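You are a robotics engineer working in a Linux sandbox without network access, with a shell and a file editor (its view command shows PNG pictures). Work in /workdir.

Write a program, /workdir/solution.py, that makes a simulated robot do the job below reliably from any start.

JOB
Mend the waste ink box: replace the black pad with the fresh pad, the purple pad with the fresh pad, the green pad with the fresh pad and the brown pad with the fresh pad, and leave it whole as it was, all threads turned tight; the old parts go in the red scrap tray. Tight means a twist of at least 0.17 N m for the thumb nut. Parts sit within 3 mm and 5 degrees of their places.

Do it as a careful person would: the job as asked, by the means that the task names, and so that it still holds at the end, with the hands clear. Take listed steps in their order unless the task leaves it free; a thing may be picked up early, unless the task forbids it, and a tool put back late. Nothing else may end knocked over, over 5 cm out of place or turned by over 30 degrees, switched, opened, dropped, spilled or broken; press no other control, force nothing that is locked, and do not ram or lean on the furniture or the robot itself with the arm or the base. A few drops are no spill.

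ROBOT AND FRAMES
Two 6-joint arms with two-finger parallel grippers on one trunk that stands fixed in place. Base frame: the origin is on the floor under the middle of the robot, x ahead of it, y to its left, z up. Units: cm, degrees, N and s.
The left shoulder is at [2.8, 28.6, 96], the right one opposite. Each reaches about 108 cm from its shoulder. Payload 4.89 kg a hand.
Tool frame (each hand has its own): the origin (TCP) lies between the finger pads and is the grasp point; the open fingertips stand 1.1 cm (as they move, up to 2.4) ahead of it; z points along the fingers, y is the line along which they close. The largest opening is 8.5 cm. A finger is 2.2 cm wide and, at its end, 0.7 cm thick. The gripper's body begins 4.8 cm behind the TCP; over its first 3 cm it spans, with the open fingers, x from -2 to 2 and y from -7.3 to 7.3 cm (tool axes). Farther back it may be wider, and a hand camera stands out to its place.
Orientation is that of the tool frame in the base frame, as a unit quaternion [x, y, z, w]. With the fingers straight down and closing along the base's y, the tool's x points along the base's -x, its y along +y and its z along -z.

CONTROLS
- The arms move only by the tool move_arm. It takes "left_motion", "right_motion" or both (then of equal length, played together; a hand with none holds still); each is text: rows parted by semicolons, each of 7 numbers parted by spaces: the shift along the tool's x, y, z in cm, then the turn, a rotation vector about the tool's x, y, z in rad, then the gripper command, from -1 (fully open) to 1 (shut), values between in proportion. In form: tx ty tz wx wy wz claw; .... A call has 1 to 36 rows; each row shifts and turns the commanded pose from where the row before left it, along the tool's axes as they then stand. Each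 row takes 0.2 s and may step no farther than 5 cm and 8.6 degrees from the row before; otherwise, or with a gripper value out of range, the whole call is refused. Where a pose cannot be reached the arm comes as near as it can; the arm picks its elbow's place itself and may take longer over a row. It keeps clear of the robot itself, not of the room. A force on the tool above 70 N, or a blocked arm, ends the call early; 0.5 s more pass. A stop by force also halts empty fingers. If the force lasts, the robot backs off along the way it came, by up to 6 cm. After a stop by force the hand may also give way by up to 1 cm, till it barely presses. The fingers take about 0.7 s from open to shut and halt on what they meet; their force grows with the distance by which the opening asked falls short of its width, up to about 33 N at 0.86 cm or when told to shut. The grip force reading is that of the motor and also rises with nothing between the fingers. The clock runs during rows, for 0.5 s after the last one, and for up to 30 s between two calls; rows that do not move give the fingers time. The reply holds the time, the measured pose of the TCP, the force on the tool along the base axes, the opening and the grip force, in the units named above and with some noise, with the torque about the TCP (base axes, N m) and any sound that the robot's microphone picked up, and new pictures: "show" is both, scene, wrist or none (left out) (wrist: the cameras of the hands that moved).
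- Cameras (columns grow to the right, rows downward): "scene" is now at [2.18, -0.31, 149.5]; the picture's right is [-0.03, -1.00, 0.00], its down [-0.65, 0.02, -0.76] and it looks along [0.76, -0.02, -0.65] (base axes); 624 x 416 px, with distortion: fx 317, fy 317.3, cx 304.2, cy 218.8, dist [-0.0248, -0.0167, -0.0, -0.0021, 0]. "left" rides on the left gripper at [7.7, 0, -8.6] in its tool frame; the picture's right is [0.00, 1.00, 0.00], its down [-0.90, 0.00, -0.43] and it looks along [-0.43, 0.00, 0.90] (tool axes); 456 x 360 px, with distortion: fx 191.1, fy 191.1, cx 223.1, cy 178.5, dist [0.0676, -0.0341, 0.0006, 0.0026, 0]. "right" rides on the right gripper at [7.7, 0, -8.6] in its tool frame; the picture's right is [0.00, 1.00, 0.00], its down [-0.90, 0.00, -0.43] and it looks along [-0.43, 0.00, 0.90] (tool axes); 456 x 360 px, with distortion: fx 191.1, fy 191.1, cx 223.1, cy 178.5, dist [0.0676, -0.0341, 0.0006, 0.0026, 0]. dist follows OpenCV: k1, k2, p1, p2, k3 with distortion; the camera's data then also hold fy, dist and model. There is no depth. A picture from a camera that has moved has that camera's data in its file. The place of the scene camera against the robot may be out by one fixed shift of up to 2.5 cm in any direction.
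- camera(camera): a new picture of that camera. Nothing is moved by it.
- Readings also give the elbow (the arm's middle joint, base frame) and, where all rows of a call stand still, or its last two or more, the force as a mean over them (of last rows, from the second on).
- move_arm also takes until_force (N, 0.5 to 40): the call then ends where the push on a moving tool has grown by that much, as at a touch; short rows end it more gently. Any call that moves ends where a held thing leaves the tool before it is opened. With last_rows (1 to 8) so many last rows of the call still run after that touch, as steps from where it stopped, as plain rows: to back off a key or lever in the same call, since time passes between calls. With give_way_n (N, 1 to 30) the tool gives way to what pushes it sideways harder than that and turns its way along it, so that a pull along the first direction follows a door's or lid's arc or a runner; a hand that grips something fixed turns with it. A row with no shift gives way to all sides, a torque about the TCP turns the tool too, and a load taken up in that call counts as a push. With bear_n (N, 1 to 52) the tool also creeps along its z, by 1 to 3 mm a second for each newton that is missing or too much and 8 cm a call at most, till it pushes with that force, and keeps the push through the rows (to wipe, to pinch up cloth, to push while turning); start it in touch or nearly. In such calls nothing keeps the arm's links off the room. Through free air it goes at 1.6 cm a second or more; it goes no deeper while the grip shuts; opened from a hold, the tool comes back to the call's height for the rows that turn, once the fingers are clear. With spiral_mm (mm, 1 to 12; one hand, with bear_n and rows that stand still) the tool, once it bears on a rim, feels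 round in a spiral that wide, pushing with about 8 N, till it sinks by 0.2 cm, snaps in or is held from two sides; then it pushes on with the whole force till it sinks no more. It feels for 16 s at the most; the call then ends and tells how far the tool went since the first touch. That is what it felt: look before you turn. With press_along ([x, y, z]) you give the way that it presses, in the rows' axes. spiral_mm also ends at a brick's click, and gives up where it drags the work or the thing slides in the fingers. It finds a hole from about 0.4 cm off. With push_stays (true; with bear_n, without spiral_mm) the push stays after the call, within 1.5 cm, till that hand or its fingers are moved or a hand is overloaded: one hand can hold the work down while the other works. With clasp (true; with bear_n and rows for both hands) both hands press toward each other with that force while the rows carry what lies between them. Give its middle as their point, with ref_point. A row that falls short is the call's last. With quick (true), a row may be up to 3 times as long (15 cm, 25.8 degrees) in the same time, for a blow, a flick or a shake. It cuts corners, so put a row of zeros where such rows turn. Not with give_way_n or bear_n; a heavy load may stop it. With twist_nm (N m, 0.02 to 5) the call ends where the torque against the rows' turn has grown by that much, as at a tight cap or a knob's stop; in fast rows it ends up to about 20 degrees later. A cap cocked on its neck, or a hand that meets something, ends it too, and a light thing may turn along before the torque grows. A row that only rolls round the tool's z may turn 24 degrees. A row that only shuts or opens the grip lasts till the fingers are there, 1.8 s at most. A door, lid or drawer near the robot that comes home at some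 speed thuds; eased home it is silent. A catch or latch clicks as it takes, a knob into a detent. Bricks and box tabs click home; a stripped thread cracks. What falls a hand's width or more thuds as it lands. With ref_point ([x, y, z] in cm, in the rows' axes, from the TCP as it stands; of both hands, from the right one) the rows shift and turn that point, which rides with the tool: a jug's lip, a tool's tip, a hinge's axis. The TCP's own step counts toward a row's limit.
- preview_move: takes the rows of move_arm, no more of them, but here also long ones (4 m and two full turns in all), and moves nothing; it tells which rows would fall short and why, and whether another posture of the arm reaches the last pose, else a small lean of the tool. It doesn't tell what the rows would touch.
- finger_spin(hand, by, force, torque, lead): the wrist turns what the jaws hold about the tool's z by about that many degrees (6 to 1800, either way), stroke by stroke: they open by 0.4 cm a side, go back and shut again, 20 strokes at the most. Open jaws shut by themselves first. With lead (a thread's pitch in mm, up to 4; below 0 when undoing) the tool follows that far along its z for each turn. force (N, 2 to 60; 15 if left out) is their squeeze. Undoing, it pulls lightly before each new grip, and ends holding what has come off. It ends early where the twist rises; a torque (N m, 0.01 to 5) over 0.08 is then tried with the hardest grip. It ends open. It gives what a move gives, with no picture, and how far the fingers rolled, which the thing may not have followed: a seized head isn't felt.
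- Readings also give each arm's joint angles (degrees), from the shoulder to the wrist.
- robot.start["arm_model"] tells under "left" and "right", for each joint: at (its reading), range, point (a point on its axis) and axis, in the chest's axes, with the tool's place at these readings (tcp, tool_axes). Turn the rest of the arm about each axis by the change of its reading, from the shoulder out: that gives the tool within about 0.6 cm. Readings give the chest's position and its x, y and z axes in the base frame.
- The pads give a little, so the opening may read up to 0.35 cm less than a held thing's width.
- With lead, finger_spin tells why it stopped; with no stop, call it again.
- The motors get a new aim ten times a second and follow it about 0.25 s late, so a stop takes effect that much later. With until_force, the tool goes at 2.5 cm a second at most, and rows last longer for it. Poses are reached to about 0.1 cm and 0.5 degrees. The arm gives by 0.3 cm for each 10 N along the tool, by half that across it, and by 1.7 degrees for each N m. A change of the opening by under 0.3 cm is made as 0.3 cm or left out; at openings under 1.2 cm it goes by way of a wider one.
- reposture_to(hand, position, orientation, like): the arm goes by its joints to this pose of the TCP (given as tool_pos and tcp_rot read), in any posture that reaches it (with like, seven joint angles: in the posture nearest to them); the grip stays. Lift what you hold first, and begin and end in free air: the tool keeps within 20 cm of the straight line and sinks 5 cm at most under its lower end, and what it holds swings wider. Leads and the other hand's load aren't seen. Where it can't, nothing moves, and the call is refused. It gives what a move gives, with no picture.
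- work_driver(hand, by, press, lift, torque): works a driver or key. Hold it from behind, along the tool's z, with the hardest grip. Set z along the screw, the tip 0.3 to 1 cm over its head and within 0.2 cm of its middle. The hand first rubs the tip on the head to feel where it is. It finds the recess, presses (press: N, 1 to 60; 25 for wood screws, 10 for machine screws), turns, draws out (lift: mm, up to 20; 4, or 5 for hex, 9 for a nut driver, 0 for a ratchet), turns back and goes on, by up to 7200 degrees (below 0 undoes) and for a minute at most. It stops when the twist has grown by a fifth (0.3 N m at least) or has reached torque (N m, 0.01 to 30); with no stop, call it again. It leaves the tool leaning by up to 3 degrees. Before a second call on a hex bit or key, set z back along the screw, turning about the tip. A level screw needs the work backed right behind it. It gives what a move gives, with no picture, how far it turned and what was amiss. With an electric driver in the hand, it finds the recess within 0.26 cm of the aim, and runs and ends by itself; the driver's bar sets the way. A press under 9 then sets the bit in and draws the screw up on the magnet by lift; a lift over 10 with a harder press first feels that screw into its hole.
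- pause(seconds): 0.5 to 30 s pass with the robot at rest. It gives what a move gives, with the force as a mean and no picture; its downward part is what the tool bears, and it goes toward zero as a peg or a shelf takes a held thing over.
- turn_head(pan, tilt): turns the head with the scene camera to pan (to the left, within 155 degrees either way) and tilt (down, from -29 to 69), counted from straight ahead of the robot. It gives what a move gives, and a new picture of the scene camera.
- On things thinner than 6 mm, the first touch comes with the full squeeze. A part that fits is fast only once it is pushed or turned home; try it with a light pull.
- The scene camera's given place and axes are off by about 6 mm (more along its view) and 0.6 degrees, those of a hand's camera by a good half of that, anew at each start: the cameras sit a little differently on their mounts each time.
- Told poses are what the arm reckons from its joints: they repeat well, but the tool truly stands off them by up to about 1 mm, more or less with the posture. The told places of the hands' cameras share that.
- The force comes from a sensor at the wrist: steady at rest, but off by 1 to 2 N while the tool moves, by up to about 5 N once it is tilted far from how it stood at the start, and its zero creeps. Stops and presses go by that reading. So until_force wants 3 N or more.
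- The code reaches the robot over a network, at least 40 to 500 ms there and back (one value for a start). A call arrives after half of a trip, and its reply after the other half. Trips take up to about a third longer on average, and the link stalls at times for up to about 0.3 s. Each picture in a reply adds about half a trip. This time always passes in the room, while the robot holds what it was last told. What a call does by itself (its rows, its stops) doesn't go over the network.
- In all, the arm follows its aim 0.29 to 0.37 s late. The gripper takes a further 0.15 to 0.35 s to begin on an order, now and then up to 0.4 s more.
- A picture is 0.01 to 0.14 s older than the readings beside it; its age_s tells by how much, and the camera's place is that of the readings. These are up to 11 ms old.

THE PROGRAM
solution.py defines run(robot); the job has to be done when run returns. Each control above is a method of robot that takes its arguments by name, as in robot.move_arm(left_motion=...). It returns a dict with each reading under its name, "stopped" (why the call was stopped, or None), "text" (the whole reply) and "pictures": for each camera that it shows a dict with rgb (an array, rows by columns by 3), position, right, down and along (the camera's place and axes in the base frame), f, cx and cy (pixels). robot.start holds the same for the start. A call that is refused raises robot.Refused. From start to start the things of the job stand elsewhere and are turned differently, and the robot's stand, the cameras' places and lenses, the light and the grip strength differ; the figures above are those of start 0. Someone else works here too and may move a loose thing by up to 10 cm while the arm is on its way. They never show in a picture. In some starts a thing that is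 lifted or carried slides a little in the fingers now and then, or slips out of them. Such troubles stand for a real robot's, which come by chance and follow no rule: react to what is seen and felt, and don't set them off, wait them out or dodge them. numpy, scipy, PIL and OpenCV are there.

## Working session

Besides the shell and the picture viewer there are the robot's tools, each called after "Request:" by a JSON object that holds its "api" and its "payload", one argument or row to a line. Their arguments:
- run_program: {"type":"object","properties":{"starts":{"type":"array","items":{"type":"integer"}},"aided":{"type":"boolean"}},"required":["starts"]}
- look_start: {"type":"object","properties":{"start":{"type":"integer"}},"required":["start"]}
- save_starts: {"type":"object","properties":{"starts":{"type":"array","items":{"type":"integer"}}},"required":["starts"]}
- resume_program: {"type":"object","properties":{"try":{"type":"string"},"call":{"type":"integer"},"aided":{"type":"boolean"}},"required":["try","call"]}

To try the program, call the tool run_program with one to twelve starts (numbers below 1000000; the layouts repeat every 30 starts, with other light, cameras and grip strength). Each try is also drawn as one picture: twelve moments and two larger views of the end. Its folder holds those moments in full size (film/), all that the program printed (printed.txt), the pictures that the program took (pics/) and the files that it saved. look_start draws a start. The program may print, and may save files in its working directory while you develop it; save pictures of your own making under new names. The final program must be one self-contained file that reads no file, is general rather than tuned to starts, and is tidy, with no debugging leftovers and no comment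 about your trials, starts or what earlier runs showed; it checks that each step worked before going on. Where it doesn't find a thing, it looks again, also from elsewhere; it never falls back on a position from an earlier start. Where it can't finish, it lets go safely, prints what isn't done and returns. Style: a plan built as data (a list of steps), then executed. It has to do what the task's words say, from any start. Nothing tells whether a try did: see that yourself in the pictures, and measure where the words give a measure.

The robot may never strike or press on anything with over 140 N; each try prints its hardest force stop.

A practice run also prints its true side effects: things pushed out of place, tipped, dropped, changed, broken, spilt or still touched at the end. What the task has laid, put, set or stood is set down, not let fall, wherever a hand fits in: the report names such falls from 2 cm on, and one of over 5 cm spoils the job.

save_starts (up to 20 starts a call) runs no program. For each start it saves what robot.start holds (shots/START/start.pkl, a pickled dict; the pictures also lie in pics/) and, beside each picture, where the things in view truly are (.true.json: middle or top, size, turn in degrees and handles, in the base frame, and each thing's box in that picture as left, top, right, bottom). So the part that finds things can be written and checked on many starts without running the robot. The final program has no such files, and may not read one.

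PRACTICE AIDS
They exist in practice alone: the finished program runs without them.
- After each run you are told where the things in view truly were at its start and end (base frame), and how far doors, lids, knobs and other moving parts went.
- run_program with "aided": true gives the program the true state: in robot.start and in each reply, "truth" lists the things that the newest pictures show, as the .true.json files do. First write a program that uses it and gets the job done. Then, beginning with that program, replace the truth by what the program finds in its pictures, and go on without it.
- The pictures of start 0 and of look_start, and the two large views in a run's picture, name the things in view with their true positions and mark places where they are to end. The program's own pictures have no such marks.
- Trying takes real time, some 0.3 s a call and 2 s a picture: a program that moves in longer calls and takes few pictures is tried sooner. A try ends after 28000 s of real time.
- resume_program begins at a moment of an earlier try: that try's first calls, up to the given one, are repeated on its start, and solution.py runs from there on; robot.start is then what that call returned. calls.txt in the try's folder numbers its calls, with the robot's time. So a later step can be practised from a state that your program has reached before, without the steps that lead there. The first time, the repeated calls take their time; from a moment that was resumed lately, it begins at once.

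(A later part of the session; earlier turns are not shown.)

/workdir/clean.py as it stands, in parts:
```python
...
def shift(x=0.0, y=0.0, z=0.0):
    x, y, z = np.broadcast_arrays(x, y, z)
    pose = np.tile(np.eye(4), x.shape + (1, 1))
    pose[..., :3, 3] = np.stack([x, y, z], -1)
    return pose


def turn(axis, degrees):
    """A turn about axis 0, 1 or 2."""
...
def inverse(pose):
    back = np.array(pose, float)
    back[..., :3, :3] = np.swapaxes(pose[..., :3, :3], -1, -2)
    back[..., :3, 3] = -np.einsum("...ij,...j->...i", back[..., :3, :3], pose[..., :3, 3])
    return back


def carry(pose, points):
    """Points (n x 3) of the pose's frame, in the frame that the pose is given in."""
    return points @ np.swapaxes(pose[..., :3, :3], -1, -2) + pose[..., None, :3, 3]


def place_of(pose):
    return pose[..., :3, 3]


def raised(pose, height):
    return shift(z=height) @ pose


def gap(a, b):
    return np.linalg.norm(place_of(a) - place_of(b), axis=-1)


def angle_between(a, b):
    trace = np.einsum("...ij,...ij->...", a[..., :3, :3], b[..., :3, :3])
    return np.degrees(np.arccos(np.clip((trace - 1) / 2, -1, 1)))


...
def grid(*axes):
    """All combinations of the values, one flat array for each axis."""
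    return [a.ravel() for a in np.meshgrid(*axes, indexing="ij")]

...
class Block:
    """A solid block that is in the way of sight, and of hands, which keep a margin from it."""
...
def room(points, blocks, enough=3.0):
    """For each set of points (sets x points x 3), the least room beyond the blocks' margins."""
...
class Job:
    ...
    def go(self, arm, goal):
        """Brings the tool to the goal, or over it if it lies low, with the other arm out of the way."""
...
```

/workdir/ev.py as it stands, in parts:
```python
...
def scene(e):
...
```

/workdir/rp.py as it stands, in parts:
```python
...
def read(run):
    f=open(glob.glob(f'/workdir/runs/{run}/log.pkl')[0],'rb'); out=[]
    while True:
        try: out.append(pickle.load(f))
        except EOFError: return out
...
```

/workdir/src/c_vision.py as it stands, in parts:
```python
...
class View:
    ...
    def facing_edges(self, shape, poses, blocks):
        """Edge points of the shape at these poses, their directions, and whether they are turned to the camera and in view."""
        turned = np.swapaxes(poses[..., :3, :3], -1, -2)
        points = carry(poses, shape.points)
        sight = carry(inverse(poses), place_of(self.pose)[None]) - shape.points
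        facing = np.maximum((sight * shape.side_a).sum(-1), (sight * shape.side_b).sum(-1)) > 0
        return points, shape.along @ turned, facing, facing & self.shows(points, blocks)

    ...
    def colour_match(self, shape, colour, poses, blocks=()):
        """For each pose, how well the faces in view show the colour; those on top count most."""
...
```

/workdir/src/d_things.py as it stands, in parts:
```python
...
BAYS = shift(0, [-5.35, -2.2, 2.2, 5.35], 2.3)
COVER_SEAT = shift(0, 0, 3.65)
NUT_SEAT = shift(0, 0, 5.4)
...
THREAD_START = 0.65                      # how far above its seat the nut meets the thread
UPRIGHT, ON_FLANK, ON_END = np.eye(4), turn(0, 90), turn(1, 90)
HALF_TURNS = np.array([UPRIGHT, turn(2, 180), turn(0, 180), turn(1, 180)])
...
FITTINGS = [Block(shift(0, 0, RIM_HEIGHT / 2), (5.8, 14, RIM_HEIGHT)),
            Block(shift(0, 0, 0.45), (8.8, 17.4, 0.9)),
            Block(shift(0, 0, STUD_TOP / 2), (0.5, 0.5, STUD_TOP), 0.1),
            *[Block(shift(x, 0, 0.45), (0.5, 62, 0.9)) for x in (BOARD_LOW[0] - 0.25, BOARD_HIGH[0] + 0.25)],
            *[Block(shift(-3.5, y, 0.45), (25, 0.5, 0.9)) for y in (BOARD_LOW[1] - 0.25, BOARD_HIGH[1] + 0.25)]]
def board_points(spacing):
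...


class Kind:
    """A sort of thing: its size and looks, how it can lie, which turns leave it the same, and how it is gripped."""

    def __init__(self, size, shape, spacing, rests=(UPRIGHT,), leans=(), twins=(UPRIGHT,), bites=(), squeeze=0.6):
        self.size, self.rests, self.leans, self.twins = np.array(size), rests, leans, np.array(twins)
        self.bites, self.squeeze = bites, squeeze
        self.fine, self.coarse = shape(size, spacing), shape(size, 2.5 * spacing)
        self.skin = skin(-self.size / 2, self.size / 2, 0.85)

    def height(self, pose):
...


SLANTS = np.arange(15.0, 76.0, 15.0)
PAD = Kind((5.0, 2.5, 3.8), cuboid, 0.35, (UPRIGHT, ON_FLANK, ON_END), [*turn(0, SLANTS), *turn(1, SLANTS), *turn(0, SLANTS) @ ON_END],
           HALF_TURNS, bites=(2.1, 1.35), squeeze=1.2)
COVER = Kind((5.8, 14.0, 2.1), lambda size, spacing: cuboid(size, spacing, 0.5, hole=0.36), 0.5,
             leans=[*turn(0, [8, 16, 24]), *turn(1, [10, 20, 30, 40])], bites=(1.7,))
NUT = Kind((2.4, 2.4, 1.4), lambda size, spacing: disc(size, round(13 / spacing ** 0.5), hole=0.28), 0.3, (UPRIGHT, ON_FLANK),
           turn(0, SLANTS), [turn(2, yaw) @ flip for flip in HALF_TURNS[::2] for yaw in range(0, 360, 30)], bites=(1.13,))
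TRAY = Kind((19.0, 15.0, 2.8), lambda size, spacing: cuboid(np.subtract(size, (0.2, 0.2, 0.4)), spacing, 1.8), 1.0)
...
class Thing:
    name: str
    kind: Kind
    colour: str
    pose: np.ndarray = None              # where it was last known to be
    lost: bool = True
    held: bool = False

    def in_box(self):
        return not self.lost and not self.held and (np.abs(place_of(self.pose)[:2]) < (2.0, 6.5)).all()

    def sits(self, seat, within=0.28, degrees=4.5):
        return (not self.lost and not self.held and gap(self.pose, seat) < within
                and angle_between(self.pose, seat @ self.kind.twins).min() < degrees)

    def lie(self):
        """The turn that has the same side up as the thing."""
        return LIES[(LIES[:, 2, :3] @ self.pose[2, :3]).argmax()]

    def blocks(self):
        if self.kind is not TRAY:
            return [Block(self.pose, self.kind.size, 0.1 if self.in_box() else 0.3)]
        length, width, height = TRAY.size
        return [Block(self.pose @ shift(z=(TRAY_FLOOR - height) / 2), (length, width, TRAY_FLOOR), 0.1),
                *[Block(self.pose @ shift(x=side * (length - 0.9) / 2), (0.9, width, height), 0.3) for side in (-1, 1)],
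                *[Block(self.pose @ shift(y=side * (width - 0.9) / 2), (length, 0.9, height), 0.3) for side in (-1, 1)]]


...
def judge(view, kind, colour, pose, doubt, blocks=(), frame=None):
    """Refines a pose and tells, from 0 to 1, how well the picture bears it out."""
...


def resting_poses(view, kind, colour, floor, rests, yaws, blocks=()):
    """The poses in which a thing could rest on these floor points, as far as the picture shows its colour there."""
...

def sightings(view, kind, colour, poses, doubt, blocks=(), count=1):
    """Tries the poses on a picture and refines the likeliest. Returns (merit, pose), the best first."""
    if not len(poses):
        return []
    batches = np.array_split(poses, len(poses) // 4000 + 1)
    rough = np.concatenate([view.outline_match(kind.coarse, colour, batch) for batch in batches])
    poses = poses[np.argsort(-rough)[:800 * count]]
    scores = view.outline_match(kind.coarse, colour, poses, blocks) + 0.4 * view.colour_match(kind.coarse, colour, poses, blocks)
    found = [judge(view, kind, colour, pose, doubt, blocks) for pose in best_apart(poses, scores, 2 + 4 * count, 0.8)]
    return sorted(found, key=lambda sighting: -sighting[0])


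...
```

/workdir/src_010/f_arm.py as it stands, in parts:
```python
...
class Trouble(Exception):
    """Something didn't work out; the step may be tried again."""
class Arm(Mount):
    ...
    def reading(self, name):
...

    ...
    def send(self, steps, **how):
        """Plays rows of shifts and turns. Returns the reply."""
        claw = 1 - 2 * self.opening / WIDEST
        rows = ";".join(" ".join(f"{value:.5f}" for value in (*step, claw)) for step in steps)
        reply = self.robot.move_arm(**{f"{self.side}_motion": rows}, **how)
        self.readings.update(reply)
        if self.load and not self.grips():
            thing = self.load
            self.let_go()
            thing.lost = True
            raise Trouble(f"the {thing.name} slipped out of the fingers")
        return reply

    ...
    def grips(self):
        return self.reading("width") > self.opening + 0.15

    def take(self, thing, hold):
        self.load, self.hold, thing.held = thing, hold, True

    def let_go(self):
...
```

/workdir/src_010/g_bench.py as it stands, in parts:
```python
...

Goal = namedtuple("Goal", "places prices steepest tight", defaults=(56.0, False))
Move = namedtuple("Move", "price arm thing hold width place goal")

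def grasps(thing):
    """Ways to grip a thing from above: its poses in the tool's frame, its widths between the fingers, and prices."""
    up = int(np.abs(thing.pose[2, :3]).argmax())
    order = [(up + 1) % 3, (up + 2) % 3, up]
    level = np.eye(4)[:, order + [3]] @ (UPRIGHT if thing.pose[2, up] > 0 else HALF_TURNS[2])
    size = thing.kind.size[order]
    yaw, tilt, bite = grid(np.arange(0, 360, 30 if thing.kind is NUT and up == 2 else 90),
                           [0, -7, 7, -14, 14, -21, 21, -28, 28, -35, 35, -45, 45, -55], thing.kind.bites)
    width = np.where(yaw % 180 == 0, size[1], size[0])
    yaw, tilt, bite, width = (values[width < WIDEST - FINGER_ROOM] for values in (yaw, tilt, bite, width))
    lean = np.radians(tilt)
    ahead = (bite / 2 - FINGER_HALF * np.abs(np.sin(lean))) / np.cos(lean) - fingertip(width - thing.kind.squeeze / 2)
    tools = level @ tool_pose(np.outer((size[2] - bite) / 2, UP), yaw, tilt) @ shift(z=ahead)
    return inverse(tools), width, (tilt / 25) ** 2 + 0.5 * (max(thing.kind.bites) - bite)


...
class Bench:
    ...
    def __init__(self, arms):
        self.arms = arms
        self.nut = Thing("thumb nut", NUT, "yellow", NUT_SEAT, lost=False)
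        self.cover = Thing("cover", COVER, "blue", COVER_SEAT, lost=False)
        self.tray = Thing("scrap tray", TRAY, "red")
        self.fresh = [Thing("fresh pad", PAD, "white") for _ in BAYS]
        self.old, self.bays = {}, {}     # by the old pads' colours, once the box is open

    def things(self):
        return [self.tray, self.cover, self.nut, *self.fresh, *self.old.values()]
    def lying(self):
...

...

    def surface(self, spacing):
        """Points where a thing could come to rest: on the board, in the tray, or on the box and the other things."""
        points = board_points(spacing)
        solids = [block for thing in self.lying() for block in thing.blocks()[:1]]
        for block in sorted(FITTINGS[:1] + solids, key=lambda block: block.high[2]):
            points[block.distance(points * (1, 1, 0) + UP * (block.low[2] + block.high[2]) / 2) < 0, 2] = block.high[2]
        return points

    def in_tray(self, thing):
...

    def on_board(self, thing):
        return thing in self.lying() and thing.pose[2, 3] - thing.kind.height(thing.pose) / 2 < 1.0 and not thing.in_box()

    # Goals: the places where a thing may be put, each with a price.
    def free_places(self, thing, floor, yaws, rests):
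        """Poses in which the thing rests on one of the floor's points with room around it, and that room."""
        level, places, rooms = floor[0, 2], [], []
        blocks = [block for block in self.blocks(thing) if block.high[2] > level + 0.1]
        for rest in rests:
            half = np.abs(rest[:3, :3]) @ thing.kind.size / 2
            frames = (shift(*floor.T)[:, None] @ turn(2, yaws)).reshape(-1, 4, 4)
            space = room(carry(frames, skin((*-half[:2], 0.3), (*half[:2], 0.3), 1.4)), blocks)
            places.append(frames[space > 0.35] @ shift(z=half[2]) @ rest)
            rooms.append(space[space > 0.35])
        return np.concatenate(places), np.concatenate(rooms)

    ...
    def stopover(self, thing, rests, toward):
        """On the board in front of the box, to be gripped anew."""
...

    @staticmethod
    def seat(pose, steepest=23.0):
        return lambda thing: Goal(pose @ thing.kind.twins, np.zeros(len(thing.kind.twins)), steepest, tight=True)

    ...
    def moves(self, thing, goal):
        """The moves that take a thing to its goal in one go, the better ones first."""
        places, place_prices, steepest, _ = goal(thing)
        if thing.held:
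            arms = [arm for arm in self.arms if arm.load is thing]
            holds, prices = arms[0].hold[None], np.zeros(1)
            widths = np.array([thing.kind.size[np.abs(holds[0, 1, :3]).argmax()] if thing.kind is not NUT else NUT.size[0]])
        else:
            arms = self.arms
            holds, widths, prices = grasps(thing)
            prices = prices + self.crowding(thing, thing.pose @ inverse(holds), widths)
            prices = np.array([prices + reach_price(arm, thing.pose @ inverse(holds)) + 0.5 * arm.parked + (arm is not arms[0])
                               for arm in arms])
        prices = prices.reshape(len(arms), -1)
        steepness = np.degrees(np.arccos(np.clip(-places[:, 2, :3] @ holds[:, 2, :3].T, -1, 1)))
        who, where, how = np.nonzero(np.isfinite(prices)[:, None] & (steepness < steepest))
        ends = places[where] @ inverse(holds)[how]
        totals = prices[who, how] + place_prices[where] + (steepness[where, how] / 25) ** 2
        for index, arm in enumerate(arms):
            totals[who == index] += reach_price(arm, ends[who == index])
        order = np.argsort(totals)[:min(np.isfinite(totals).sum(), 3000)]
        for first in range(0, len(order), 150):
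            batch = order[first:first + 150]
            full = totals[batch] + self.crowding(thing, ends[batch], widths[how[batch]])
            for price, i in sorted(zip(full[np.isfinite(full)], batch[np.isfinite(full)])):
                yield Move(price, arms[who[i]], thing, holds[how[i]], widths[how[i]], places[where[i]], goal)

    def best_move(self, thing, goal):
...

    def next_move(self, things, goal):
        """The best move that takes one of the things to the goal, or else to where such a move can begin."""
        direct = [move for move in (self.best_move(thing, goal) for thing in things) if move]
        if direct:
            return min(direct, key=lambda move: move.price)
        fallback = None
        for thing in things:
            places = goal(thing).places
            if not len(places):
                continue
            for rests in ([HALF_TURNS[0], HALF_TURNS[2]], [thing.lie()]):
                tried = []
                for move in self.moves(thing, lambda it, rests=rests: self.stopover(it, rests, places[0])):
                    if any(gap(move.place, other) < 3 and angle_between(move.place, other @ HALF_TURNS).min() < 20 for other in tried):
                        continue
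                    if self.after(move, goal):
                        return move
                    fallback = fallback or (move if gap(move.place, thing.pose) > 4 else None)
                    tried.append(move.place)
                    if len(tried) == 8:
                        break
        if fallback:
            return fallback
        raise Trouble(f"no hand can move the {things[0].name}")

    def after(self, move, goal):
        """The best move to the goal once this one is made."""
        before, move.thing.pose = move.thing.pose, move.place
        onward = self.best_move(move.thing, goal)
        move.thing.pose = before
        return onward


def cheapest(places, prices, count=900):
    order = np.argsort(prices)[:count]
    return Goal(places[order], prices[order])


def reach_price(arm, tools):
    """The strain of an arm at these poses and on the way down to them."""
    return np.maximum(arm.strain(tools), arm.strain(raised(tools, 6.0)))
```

```bash
cd /workdir && python3 - <<'EOF'
import re
def sub(path, old, new):
    s=open(path).read(); assert s.count(old)==1,(path,old,s.count(old)); open(path,'w').write(s.replace(old,new))
# things
sub('src/d_things.py','''    def __init__(self, size, shape, spacing, rests=(UPRIGHT,), leans=(), twins=(UPRIGHT,), bites=(), squeeze=0.6):
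        self.size, self.rests, self.leans, self.twins = np.array(size), rests, leans, np.array(twins)
''','''    def __init__(self, size, shape, spacing, rests=(UPRIGHT,), leans=(), seats=(), twins=(UPRIGHT,), bites=(), squeeze=0.6):
        self.size, self.rests, self.leans, self.seats, self.twins = np.array(size), rests, leans, seats, np.array(twins)
''')
sub('src/d_things.py','''           HALF_TURNS, bites=(2.1, 1.35), squeeze=1.2)''','''           BAYS, HALF_TURNS, bites=(2.1, 1.35), squeeze=1.2)''')
sub('src/d_things.py','''*turn(1, [10, 20, 30, 40])], bites=(1.7,))''','''*turn(1, [10, 20, 30, 40])], seats=[COVER_SEAT], bites=(1.7,))''')
sub('src/d_things.py','''           turn(0, SLANTS), [turn(2, yaw) @ flip for flip in HALF_TURNS[::2] for yaw in range(0, 360, 30)], bites=(1.13,))''',
'''           turn(0, SLANTS), raised(NUT_SEAT, np.array([0.0, THREAD_START, 1.4])),
           [turn(2, yaw) @ flip for flip in HALF_TURNS[::2] for yaw in range(0, 360, 30)], bites=(1.13,))''')
sub('src/d_things.py','''    lost: bool = True
    held: bool = False

''','''    lost: bool = True
    sought: bool = False                 # lost lately, and not yet looked for everywhere
    held: bool = False
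    stuck: bool = False                  # an old pad that no hand has lifted from its bay

    def lose(self):
        self.lost = self.sought = not self.stuck

    def find(self, pose):
        """Takes a sighting over; of two poses that look the same, the one nearer to the last known."""
        if self.pose is not None:
            pose = pose @ HALF_TURNS[angle_between(pose @ HALF_TURNS[:2], self.pose).argmin()]
        self.pose, self.lost, self.sought = pose, False, False

''')
sub('src/d_things.py','''def sightings(view, kind, colour, poses, doubt, blocks=(), count=1):''','''def sightings(view, kind, colour, poses, doubt, blocks=(), count=1, frame=None):''')
sub('src/d_things.py','''judge(view, kind, colour, pose, doubt, blocks) for pose in best_apart''','''judge(view, kind, colour, pose, doubt, blocks, frame) for pose in best_apart''')
# arm
sub('src/f_arm.py','''            thing.lost = True
            raise''','''            thing.lose()
            raise''')
sub('src/f_arm.py','''        return self.reading("width") > self.opening + 0.15
''','''        """Whether something holds the fingers apart: a hard thing by its width, a soft one by its push."""
        return self.reading("width") > self.opening + 0.25 or (self.opening > 0.5 and self.reading("grasp_force") > 2.0)
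''')
sub('src/f_arm.py','''        self.load, self.hold, thing.held = thing, hold, True
''','''        self.load, self.hold, thing.held, thing.stuck = thing, hold, True, False
''')
# bench
p='src/g_bench.py'
sub(p,'''Goal = namedtuple("Goal", "places prices steepest tight", defaults=(56.0, False))
''','''# steepest: how far the tool may lean there; slack: how far above its place a thing may be let go.
Goal = namedtuple("Goal", "places prices steepest slack tight", defaults=(56.0, 0.9, False))
''')
sub(p,'''    return inverse(tools), width, (tilt / 25) ** 2 + 0.5 * (max(thing.kind.bites) - bite)
''','''    slope = np.degrees(np.arcsin(np.abs((thing.pose @ tools)[:, 2, 1])))
    return inverse(tools), width, (tilt / 25) ** 2 + 0.5 * (max(thing.kind.bites) - bite) + (slope / 8) ** 2
''')
sub(p,'''        self.old, self.bays = {}, {}     # by the old pads' colours, once the box is open
''','''        self.old, self.bays = {}, {}     # by the old pads' colours, once the box is open
        self.snags = []                  # places where a load met something unseen
''')
sub(p,'''    def surface(self, spacing):''','''    def screens(self, without=None):
        """All that can hide a thing from a camera, but for the fingers."""
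        return self.blocks(without) + [Block(arm.tool @ arm.hold, arm.load.kind.size + 0.6) for arm in self.arms if arm.load]

    def surface(self, spacing, without=None):''')
sub(p,'''        solids = [block for thing in self.lying() for block in thing.blocks()[:1]]''','''        solids = [thing.blocks()[0] for thing in self.lying() if thing is not without]''')
sub(p,'''        return thing in self.lying() and thing.pose[2, 3] - thing.kind.height(thing.pose) / 2 < 1.0 and not thing.in_box()
''','''        return thing in self.lying() and thing.underside() < 1.0 and not thing.in_box() and not self.in_tray(thing)
''')
sub('src/d_things.py','''    def lie(self):''','''    def underside(self):
        return self.pose[2, 3] - self.kind.height(self.pose) / 2

    def lie(self):''')
sub(p,'''        blocks = [block for block in self.blocks(thing) if block.high[2] > level + 0.1]
''','''        doubtful = [block for other in self.things() if other.lost and other.pose is not None for block in other.blocks()]
        blocks = [block for block in self.blocks(thing) + doubtful + self.snags if block.high[2] > level + 0.1]
''')
sub(p,'''    def seat(pose, steepest=23.0):
        return lambda thing: Goal(pose @ thing.kind.twins, np.zeros(len(thing.kind.twins)), steepest, tight=True)''',
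'''    def seat(pose, steepest=23.0, slack=0.9):
        return lambda thing: Goal(pose @ thing.kind.twins, np.zeros(len(thing.kind.twins)), steepest, slack, tight=True)''')
sub(p,'''        places, place_prices, steepest, _ = goal(thing)''','''        places, place_prices, steepest, *_ = goal(thing)''')
s=open(p).read()
a=s.index('    def next_move('); b=s.index('def cheapest(')
s=s[:a]+'''    def next_move(self, things, goal):
        """The best move that takes one of the things to the goal, or else one that makes way for it."""
        direct = [move for move in (self.best_move(thing, goal) for thing in things) if move]
        if direct:
            return min(direct, key=lambda move: move.price)
        fallback = None
        for thing in things:
            for move in self.preparations(thing, goal):
                if self.after(move, thing, goal):
                    return move
                if not fallback and (move.thing is thing or gap(move.thing.pose, thing.pose) < 6) and gap(move.place, move.thing.pose) > 4:
                    fallback = move
        if not fallback:
            raise Trouble(f"no hand can move the {things[0].name}")
        return fallback

    def preparations(self, thing, goal):
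        """Moves that may help a thing to its goal: itself to where it can be gripped anew, or another out of its way."""
        for toward in goal(thing).places[:1]:
            for rests in (HALF_TURNS[::2], [thing.lie()]):
                yield from varied(self.moves(thing, lambda it, rests=rests, toward=toward: self.stopover(it, rests, toward)), 8)
        others = [other for other in self.lying() if other not in (thing, self.tray) and not other.in_box()]
        for other in sorted(others, key=lambda it: gap(it.pose, thing.pose)):
            yield from varied(self.moves(other, self.scrap if other in self.old.values() else self.aside), 6)

    def after(self, move, thing, goal):
        """The best move of a thing to the goal once this move is made."""
        before, move.thing.pose = move.thing.pose, move.place
        onward = self.best_move(thing, goal)
        move.thing.pose = before
        return onward


def varied(moves, count):
    """The first few moves that end in different places."""
    places = []
    for move in moves:
        if not any(gap(move.place, other) < 3 and angle_between(move.place, other @ move.thing.kind.twins).min() < 20 for other in places):
            places.append(move.place)
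            yield move
            if len(places) == count:
                return


'''+s[b:]
open(p,'w').write(s)
EOF
cat > src/g_watch.py <<'EOF'


# ------------------------------------------------- keeping track of the things

SURE, FOUND, STILL_THERE = 0.55, 0.47, 0.3      # merits: beyond doubt, enough for a new place, enough for a known one
IN_PLACE, RESTING, LEANING = (0.3, 0.3, 0.05, 0, 0, 4), (0.5, 0.5, 0.1, 0, 0, 6), (0.5, 0.5, 0.4, 7, 7, 7)


def in_range(view, points):
    """Whether the camera is near enough to the points, and high enough over them, to tell what lies there."""
    sight = place_of(view.pose) - points
    distance = np.linalg.norm(sight, axis=-1)
    return (distance < 45.0) & (sight[..., 2] > 0.55 * distance)


def share_seen(view, kind, pose, blocks=()):
    _, _, facing, seen = view.facing_edges(kind.coarse, pose, blocks)
    return seen.sum() / facing.sum()


def candidates(bench, view, thing, within=np.inf, count=1):
    """Where a picture shows the like of a thing, within some distance of its last place. Returns (merit, pose), the best first."""
    kind, colour, blocks = thing.kind, thing.colour, bench.screens(thing)
    solids = FITTINGS[:1] + [block for other in bench.lying() if other is not thing for block in other.blocks()]

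    def near(points, distance):
        close = thing.pose is None or np.linalg.norm((points - place_of(thing.pose))[:, :2], axis=1) < distance
        return points[in_range(view, points) & close]

    def fitting(found):
        return [(merit, pose) for merit, pose in found if share_seen(view, kind, pose) > (0.85 if kind is TRAY else 0.7)
                and (kind is TRAY or room(carry(pose, kind.skin * 0.6)[None], solids)[0] > -0.3)]

    floor = near(board_points(0.5) if kind is TRAY else bench.surface(0.3, thing), within)
    poses = resting_poses(view, kind, colour, floor, kind.rests, np.arange(0, 180, min(9.0, 60 / kind.size.max())), blocks)
    found = [(merit - 0.15 * (pose[2, 3] - kind.height(pose) / 2 > 1.0), pose)
             for merit, pose in fitting(sightings(view, kind, colour, poses, RESTING, blocks, count))]
    found += [judge(view, kind, colour, seat, IN_PLACE, blocks) for seat in kind.seats
              if len(near(place_of(seat)[None], within)) and all(gap(other.pose, seat) > 1.0 for other in bench.lying() if other.kind is kind)]
    if thing.lost and thing.pose is not None and kind.leans is not None and max((merit for merit, _ in found), default=0) < SURE:
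        floor = near(np.unique(np.vstack([board_points(0.5), bench.surface(0.5, thing)]), axis=0), 7.0)
        poses = resting_poses(view, kind, colour, floor, kind.leans, np.arange(0, 360, 15.0), blocks)
        found += [(merit - 0.08, pose) for merit, pose in fitting(sightings(view, kind, colour, poses, LEANING, blocks))]
    return sorted(found, key=lambda sighting: -sighting[0])


def recheck(bench, view, thing, exactly):
    """Checks in a picture whether a thing is still in its place. Tells whether it has moved or gone."""
    kind, blocks = thing.kind, bench.screens(thing)
    merit, pose = judge(view, kind, thing.colour, thing.pose, IN_PLACE, blocks)
    if merit < SURE and kind is not TRAY:
        for other in candidates(bench, view, thing, within=3.5)[:1]:
            if other[0] > max(FOUND, merit + 0.12):
                merit, pose = other
    if merit > STILL_THERE:
        strayed = gap(pose, thing.pose) > 0.6 or angle_between(pose, thing.pose @ HALF_TURNS).min() > (180 if kind is NUT else 10)
        if exactly or strayed:
            thing.find(pose)
        return strayed
    own, red = (view.colour_match(kind.fine, colour, thing.pose, blocks) for colour in (thing.colour, "red"))
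    if kind is not PAD or (red > 0.5 if bench.in_tray(thing) else own < 0.5):
        thing.lose()
    return thing.lost


def seek(bench, view):
    """Looks for the lost things in a picture. Tells whether one has turned up."""
    lost = [thing for thing in bench.things() if thing.lost]
    for thing in lost:
        if thing.kind is TRAY and view.pose[2, 3] < 22.0:
            continue
        for merit, pose in candidates(bench, view, thing)[:1]:
            if merit > FOUND:
                alike = [other for other in lost if other.lost and other.colour == thing.colour]
                min(alike, key=lambda it: np.inf if it.pose is None else gap(it.pose, pose)).find(pose)
    return not all(thing.lost for thing in lost)


def review(bench, view, target=None):
    """Checks the target and the loose things that a picture should show, and seeks lost ones. Tells whether anything has changed."""
    changes = []
    for thing in bench.lying():
        shown = share_seen(view, thing.kind, thing.pose, bench.screens(thing)) > (0.5 if thing.kind is TRAY else 0.7)
        if not thing.stuck and (thing is target or (shown and in_range(view, place_of(thing.pose)) and not thing.in_box())):
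            changes.append(recheck(bench, view, thing, exactly=thing is target))
    return seek(bench, view) or any(changes)


def regauge(bench, view, arm):
    """Checks in a picture how the load sits in the fingers. Tells whether it has slid."""
    thing, tool, blocks = arm.load, arm.tool, bench.blocks()
    kind, doubt = thing.kind, (0.25, 0.05, 0.25, 0, 3, 0)
    if kind is PAD:
        kind = Kind(np.where(np.abs(arm.hold[1, :3]) > 0.7, arm.reading("width"), PAD.size), cuboid, 0.35)
    drop, sideways, swing = grid(np.arange(0.0, 1.7, 0.2), np.arange(-0.9, 1.0, 0.3), np.arange(-30.0, 31.0, 5.0))
    poses = raised(tool @ shift(x=sideways) @ turn(1, swing) @ arm.hold, -drop)
    before = view.merit(kind.fine, thing.colour, tool @ arm.hold, blocks)
    merit, pose = sightings(view, kind, thing.colour, poses, doubt, blocks, frame=tool)[0]
    slid = merit > max(FOUND, before + 0.2) and (gap(pose, tool @ arm.hold) > 0.35 or angle_between(pose, tool @ arm.hold) > 6)
    if slid:
        arm.hold = inverse(tool) @ pose
    return slid
EOF
python3 build.py && cat > ev8.py <<'EOF'
import sys,rp,clean
from ev import *
def one(e):
    v,B,things,load,extra=scene(e)
    tool,hold=e['tool'],e['hold']; blocks=B.blocks(); kind=load.kind
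    if kind is PAD: kind=Kind(np.where(np.abs(hold[1,:3])>0.7,e['width'],PAD.size),cuboid,0.35)
    drop, sideways, swing = grid(np.arange(0.0, 1.7, 0.2), np.arange(-0.9, 1.0, 0.3), np.arange(-30.0, 31.0, 5.0))
    poses = raised(tool @ shift(x=sideways) @ turn(1, swing) @ hold, -drop)
    b=v.merit(kind.fine,load.colour,tool@hold,blocks); b2,p2=judge(v,kind,load.colour,tool@hold,(0.25,0.05,0.25,0,3,0),blocks,tool)
    m,p=sightings(v,kind,load.colour,poses,(0.25,0.05,0.25,0,3,0),blocks,frame=tool)[0]
    d=lambda q:np.round(tool[:3,:3].T@(place_of(q)-place_of(tool@hold)),2).tolist()
    return '%s %d %s true%s t%s | %.2f, %.2f %s %.0f | best %.2f %s %.0f'%(e['run'][9:],e['n'],load.colour[:3],d(load.pose),load.tilt,b,b2,d(p2),angle_between(p2,tool@hold),m,d(p),angle_between(p,tool@hold))
D=[e for f in sorted(glob.glob('tmp/ds_010*.pkl')) for e in pickle.load(open(f,'rb')) if e['load']]
for e in D: print(one(e))
EOF
python3 ev8.py
```

```text
0 83 yel true[0.04, 0.03, 0.08] t0 | 0.37, 0.55 [-0.18, 0.02, 0.1] 3 | best 0.67 [-0.41, 0.02, 0.38] 7
0 97 blu true[-0.05, 0.04, 0.12] t0 | 0.64, 0.75 [0.02, 0.04, 0.02] 0 | best 0.75 [0.02, 0.04, 0.02] 0
0 113 bla true[0.05, 0.07, 0.15] t1 | 0.29, 0.69 [-0.09, -0.02, 0.27] 2 | best 0.71 [-0.13, -0.01, 0.33] 2
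0 115 bla true[0.0, 0.13, 0.11] t0 | 0.22, 0.67 [-0.11, 0.02, 0.27] 2 | best 0.72 [-0.2, 0.01, 0.41] 2
0 128 whi true[-0.02, -0.0, 0.1] t0 | 0.33, 0.52 [-0.11, -0.05, 0.21] 0 | best 0.51 [-0.14, -0.04, 0.25] 1
0 141 pur true[0.05, 0.05, 0.13] t0 | 0.57, 0.81 [-0.17, -0.01, 0.3] 1 | best 0.81 [-0.17, -0.01, 0.3] 1
0 154 whi true[-0.08, -0.03, 0.09] t0 | 0.32, 0.36 [-0.1, -0.02, 0.15] 1 | best 0.36 [-0.1, -0.02, 0.15] 1
0 167 gre true[0.03, 0.02, 0.6] t0 | 0.09, 0.43 [-0.01, 0.01, 0.25] 0 | best 0.84 [-0.23, -0.0, 0.82] 1
0 180 whi true[0.02, -0.01, 0.03] t0 | 0.36, 0.43 [-0.03, -0.02, 0.12] 0 | best 0.43 [-0.03, -0.02, 0.12] 0
0 194 bro true[-0.04, 0.1, 0.13] t1 | 0.48, 0.86 [-0.08, -0.01, 0.19] 2 | best 0.85 [-0.11, -0.01, 0.24] 2
0 208 whi true[-0.04, -0.06, 0.08] t0 | 0.73, 0.85 [-0.07, 0.01, 0.09] 1 | best 0.81 [-0.03, 0.01, 0.08] 3
0 221 blu true[-0.11, -0.05, 0.11] t0 | 0.60, 0.80 [-0.03, 0.05, 0.03] 0 | best 0.80 [-0.03, 0.05, 0.03] 0
0 235 yel true[-0.01, 0.07, 0.06] t0 | 0.63, 0.70 [-0.09, -0.01, 0.07] 3 | best 0.74 [-0.34, -0.01, 0.35] 8
16 83 yel true[-0.16, 0.04, -0.07] t0 | 0.07, 0.65 [-0.27, 0.01, -0.07] 3 | best 0.79 [-0.55, -0.0, 0.23] 7
16 96 blu true[0.04, -0.06, -0.08] t1 | 0.46, 0.69 [0.06, -0.06, -0.08] 0 | best 0.46 [-0.16, 0.07, -0.05] 7
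16 111 bla true[-0.04, -0.02, 0.04] t1 | 0.35, 0.75 [-0.2, -0.01, 0.22] 2 | best 0.77 [-0.21, -0.01, 0.24] 2
16 126 whi true[0.06, 0.02, -0.17] t0 | 0.38, 0.44 [0.23, 0.01, -0.14] 3 | best 0.43 [-0.21, -0.04, 0.3] 0
16 139 pur true[-0.0, -0.02, -0.07] t0 | 0.61, 0.90 [-0.11, 0.01, 0.13] 2 | best 0.90 [-0.1, 0.01, 0.12] 2
16 152 whi true[0.04, 0.04, -0.1] t1 | 0.31, 0.42 [-0.12, -0.03, 0.25] 1 | best 0.42 [-0.2, -0.04, 0.34] 1
16 165 gre true[0.04, -0.01, 0.01] t0 | 0.40, 0.82 [-0.1, -0.01, 0.26] 1 | best 0.84 [-0.13, -0.01, 0.31] 1
16 178 whi true[0.03, -0.04, 0.04] t0 | 0.11, 0.47 [-0.08, -0.06, 0.31] 0 | best 0.47 [-0.1, -0.06, 0.35] 0
16 191 bro true[0.05, 0.01, 0.05] t0 | 0.51, 0.87 [-0.06, -0.04, 0.15] 2 | best 0.87 [-0.05, -0.04, 0.15] 2
16 205 whi true[0.17, 0.05, -0.11] t0 | 0.13, 0.43 [-0.02, 0.08, 0.06] 1 | best 0.38 [-0.23, 0.08, 0.3] 3
16 219 whi true[0.12, -0.03, -0.03] t1 | 0.28, 0.47 [-0.12, -0.05, 0.33] 1 | best 0.47 [-0.14, -0.05, 0.35] 1
16 233 blu true[0.05, -0.03, -0.15] t0 | 0.35, 0.72 [0.04, -0.08, -0.06] 0 | best 0.42 [-0.17, 0.02, 0.05] 7
16 239 blu true[0.03, -0.01, -0.09] t0 | 0.52, 0.74 [0.03, -0.03, -0.1] 0 | best 0.74 [0.03, -0.03, -0.1] 0
16 252 blu true[0.04, 0.02, -0.14] t0 | 0.36, 0.63 [-0.01, -0.06, -0.06] 0 | best 0.63 [-0.01, -0.06, -0.06] 0
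16 266 yel true[0.08, 0.04, -0.03] t0 | 0.50, 0.65 [-0.08, 0.01, 0.08] 4 | best 0.70 [-0.54, 0.0, 0.65] 9
2 83 yel true[-0.02, 0.01, -0.02] t0 | 0.20, 0.66 [-0.2, 0.01, 0.02] 5 | best 0.69 [-0.36, 0.01, 0.22] 7
2 96 blu true[0.06, 0.04, 0.05] t0 | 0.60, 0.84 [0.01, -0.04, 0.0] 0 | best 0.84 [0.01, -0.04, 0.0] 0
2 98 blu true[0.07, 0.06, 0.02] t0 | 0.76, 0.83 [0.02, -0.02, -0.01] 0 | best 0.83 [0.02, -0.02, -0.01] 0
7 83 yel true[-0.02, -0.02, -0.13] t0 | 0.42, 0.56 [-0.12, 0.0, 0.07] 4 | best 0.68 [-0.38, 0.01, 0.34] 9
7 96 blu true[-0.0, -0.05, -0.05] t0 | 0.39, 0.54 [0.09, -0.02, 0.01] 0 | best 0.47 [-0.06, 0.1, 0.37] 3
7 111 bla true[-0.16, 0.03, 0.02] t0 | 0.17, 0.68 [-0.19, -0.03, 0.26] 2 | best 0.69 [-0.2, -0.03, 0.28] 2
7 124 whi true[-0.05, 0.07, -0.11] t0 | 0.35, 0.66 [-0.18, -0.06, 0.21] 2 | best 0.70 [-0.0, -0.07, 0.01] 2
7 137 pur true[-0.18, -0.07, -0.0] t0 | 0.35, 0.69 [-0.19, -0.01, 0.28] 0 | best 0.74 [-0.1, -0.01, 0.18] 3
7 139 pur true[-0.19, -0.06, 0.05] t0 | 0.37, 0.63 [-0.21, -0.04, 0.26] 0 | best 0.59 [-0.26, -0.03, 0.32] 0
7 141 pur true[-0.15, -0.03, -0.03] t1 | 0.36, 0.68 [-0.16, -0.03, 0.24] 2 | best 0.68 [-0.06, -0.01, 0.12] 4
7 154 whi true[-0.09, -0.02, -0.06] t0 | 0.28, 0.50 [-0.06, -0.07, 0.05] 1 | best 0.49 [-0.06, -0.07, 0.03] 1
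7 167 gre true[-0.13, -0.04, 0.05] t1 | 0.36, 0.65 [-0.1, -0.03, 0.29] 2 | best 0.65 [-0.14, -0.02, 0.34] 1
7 169 gre true[-0.15, -0.05, 0.05] t1 | 0.30, 0.64 [-0.12, -0.03, 0.26] 1 | best 0.64 [-0.14, -0.03, 0.28] 2
7 174 gre true[-0.14, -0.03, -0.02] t0 | 0.36, 0.69 [-0.19, -0.07, 0.27] 0 | best 0.70 [-0.24, -0.06, 0.35] 0
7 187 gre true[-0.1, -0.01, -0.1] t0 | 0.41, 0.63 [-0.14, -0.02, 0.13] 1 | best 0.64 [-0.15, -0.02, 0.16] 2
7 189 gre true[-0.1, -0.08, -0.18] t0 | 0.36, 0.66 [-0.17, -0.04, 0.2] 2 | best 0.68 [-0.2, -0.04, 0.25] 2
7 202 whi true[0.04, 0.02, -0.12] t0 | 0.26, 0.35 [-0.08, -0.04, 0.15] 1 | best 0.46 [0.05, -0.02, 1.07] 20
7 215 bro true[-0.05, 0.01, -0.01] t0 | 0.26, 0.56 [-0.17, -0.05, 0.3] 2 | best 0.50 [-0.23, -0.04, 0.38] 2
7 230 whi true[-0.05, -0.06, -0.19] t1 | 0.40, 0.56 [-0.09, 0.03, 0.11] 1 | best 0.46 [-0.27, 0.03, 0.87] 7
7 243 whi true[-0.07, -0.03, -0.09] t0 | 0.29, 0.37 [-0.05, -0.05, 0.08] 0 | best 0.44 [1.34, -0.03, 1.8] 8
7 256 whi true[-0.16, 0.05, 0.08] t1 | 0.30, 0.59 [-0.25, -0.03, 0.28] 1 | best 0.78 [-0.15, -0.03, 0.72] 10
7 269 whi true[-0.12, 0.02, -0.13] t0 | 0.14, 0.38 [-0.16, -0.04, 0.13] 1 | best 0.45 [1.13, 0.0, 1.84] 5
7 282 blu true[-0.0, -0.03, -0.12] t1 | 0.55, 0.65 [0.04, 0.03, -0.08] 0 | best 0.65 [0.04, 0.03, -0.08] 0
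7 295 yel true[-0.05, 0.02, -0.13] t0 | 0.50, 0.60 [-0.0, -0.02, 0.02] 2 | best 0.63 [-0.53, -0.01, 0.6] 8
```

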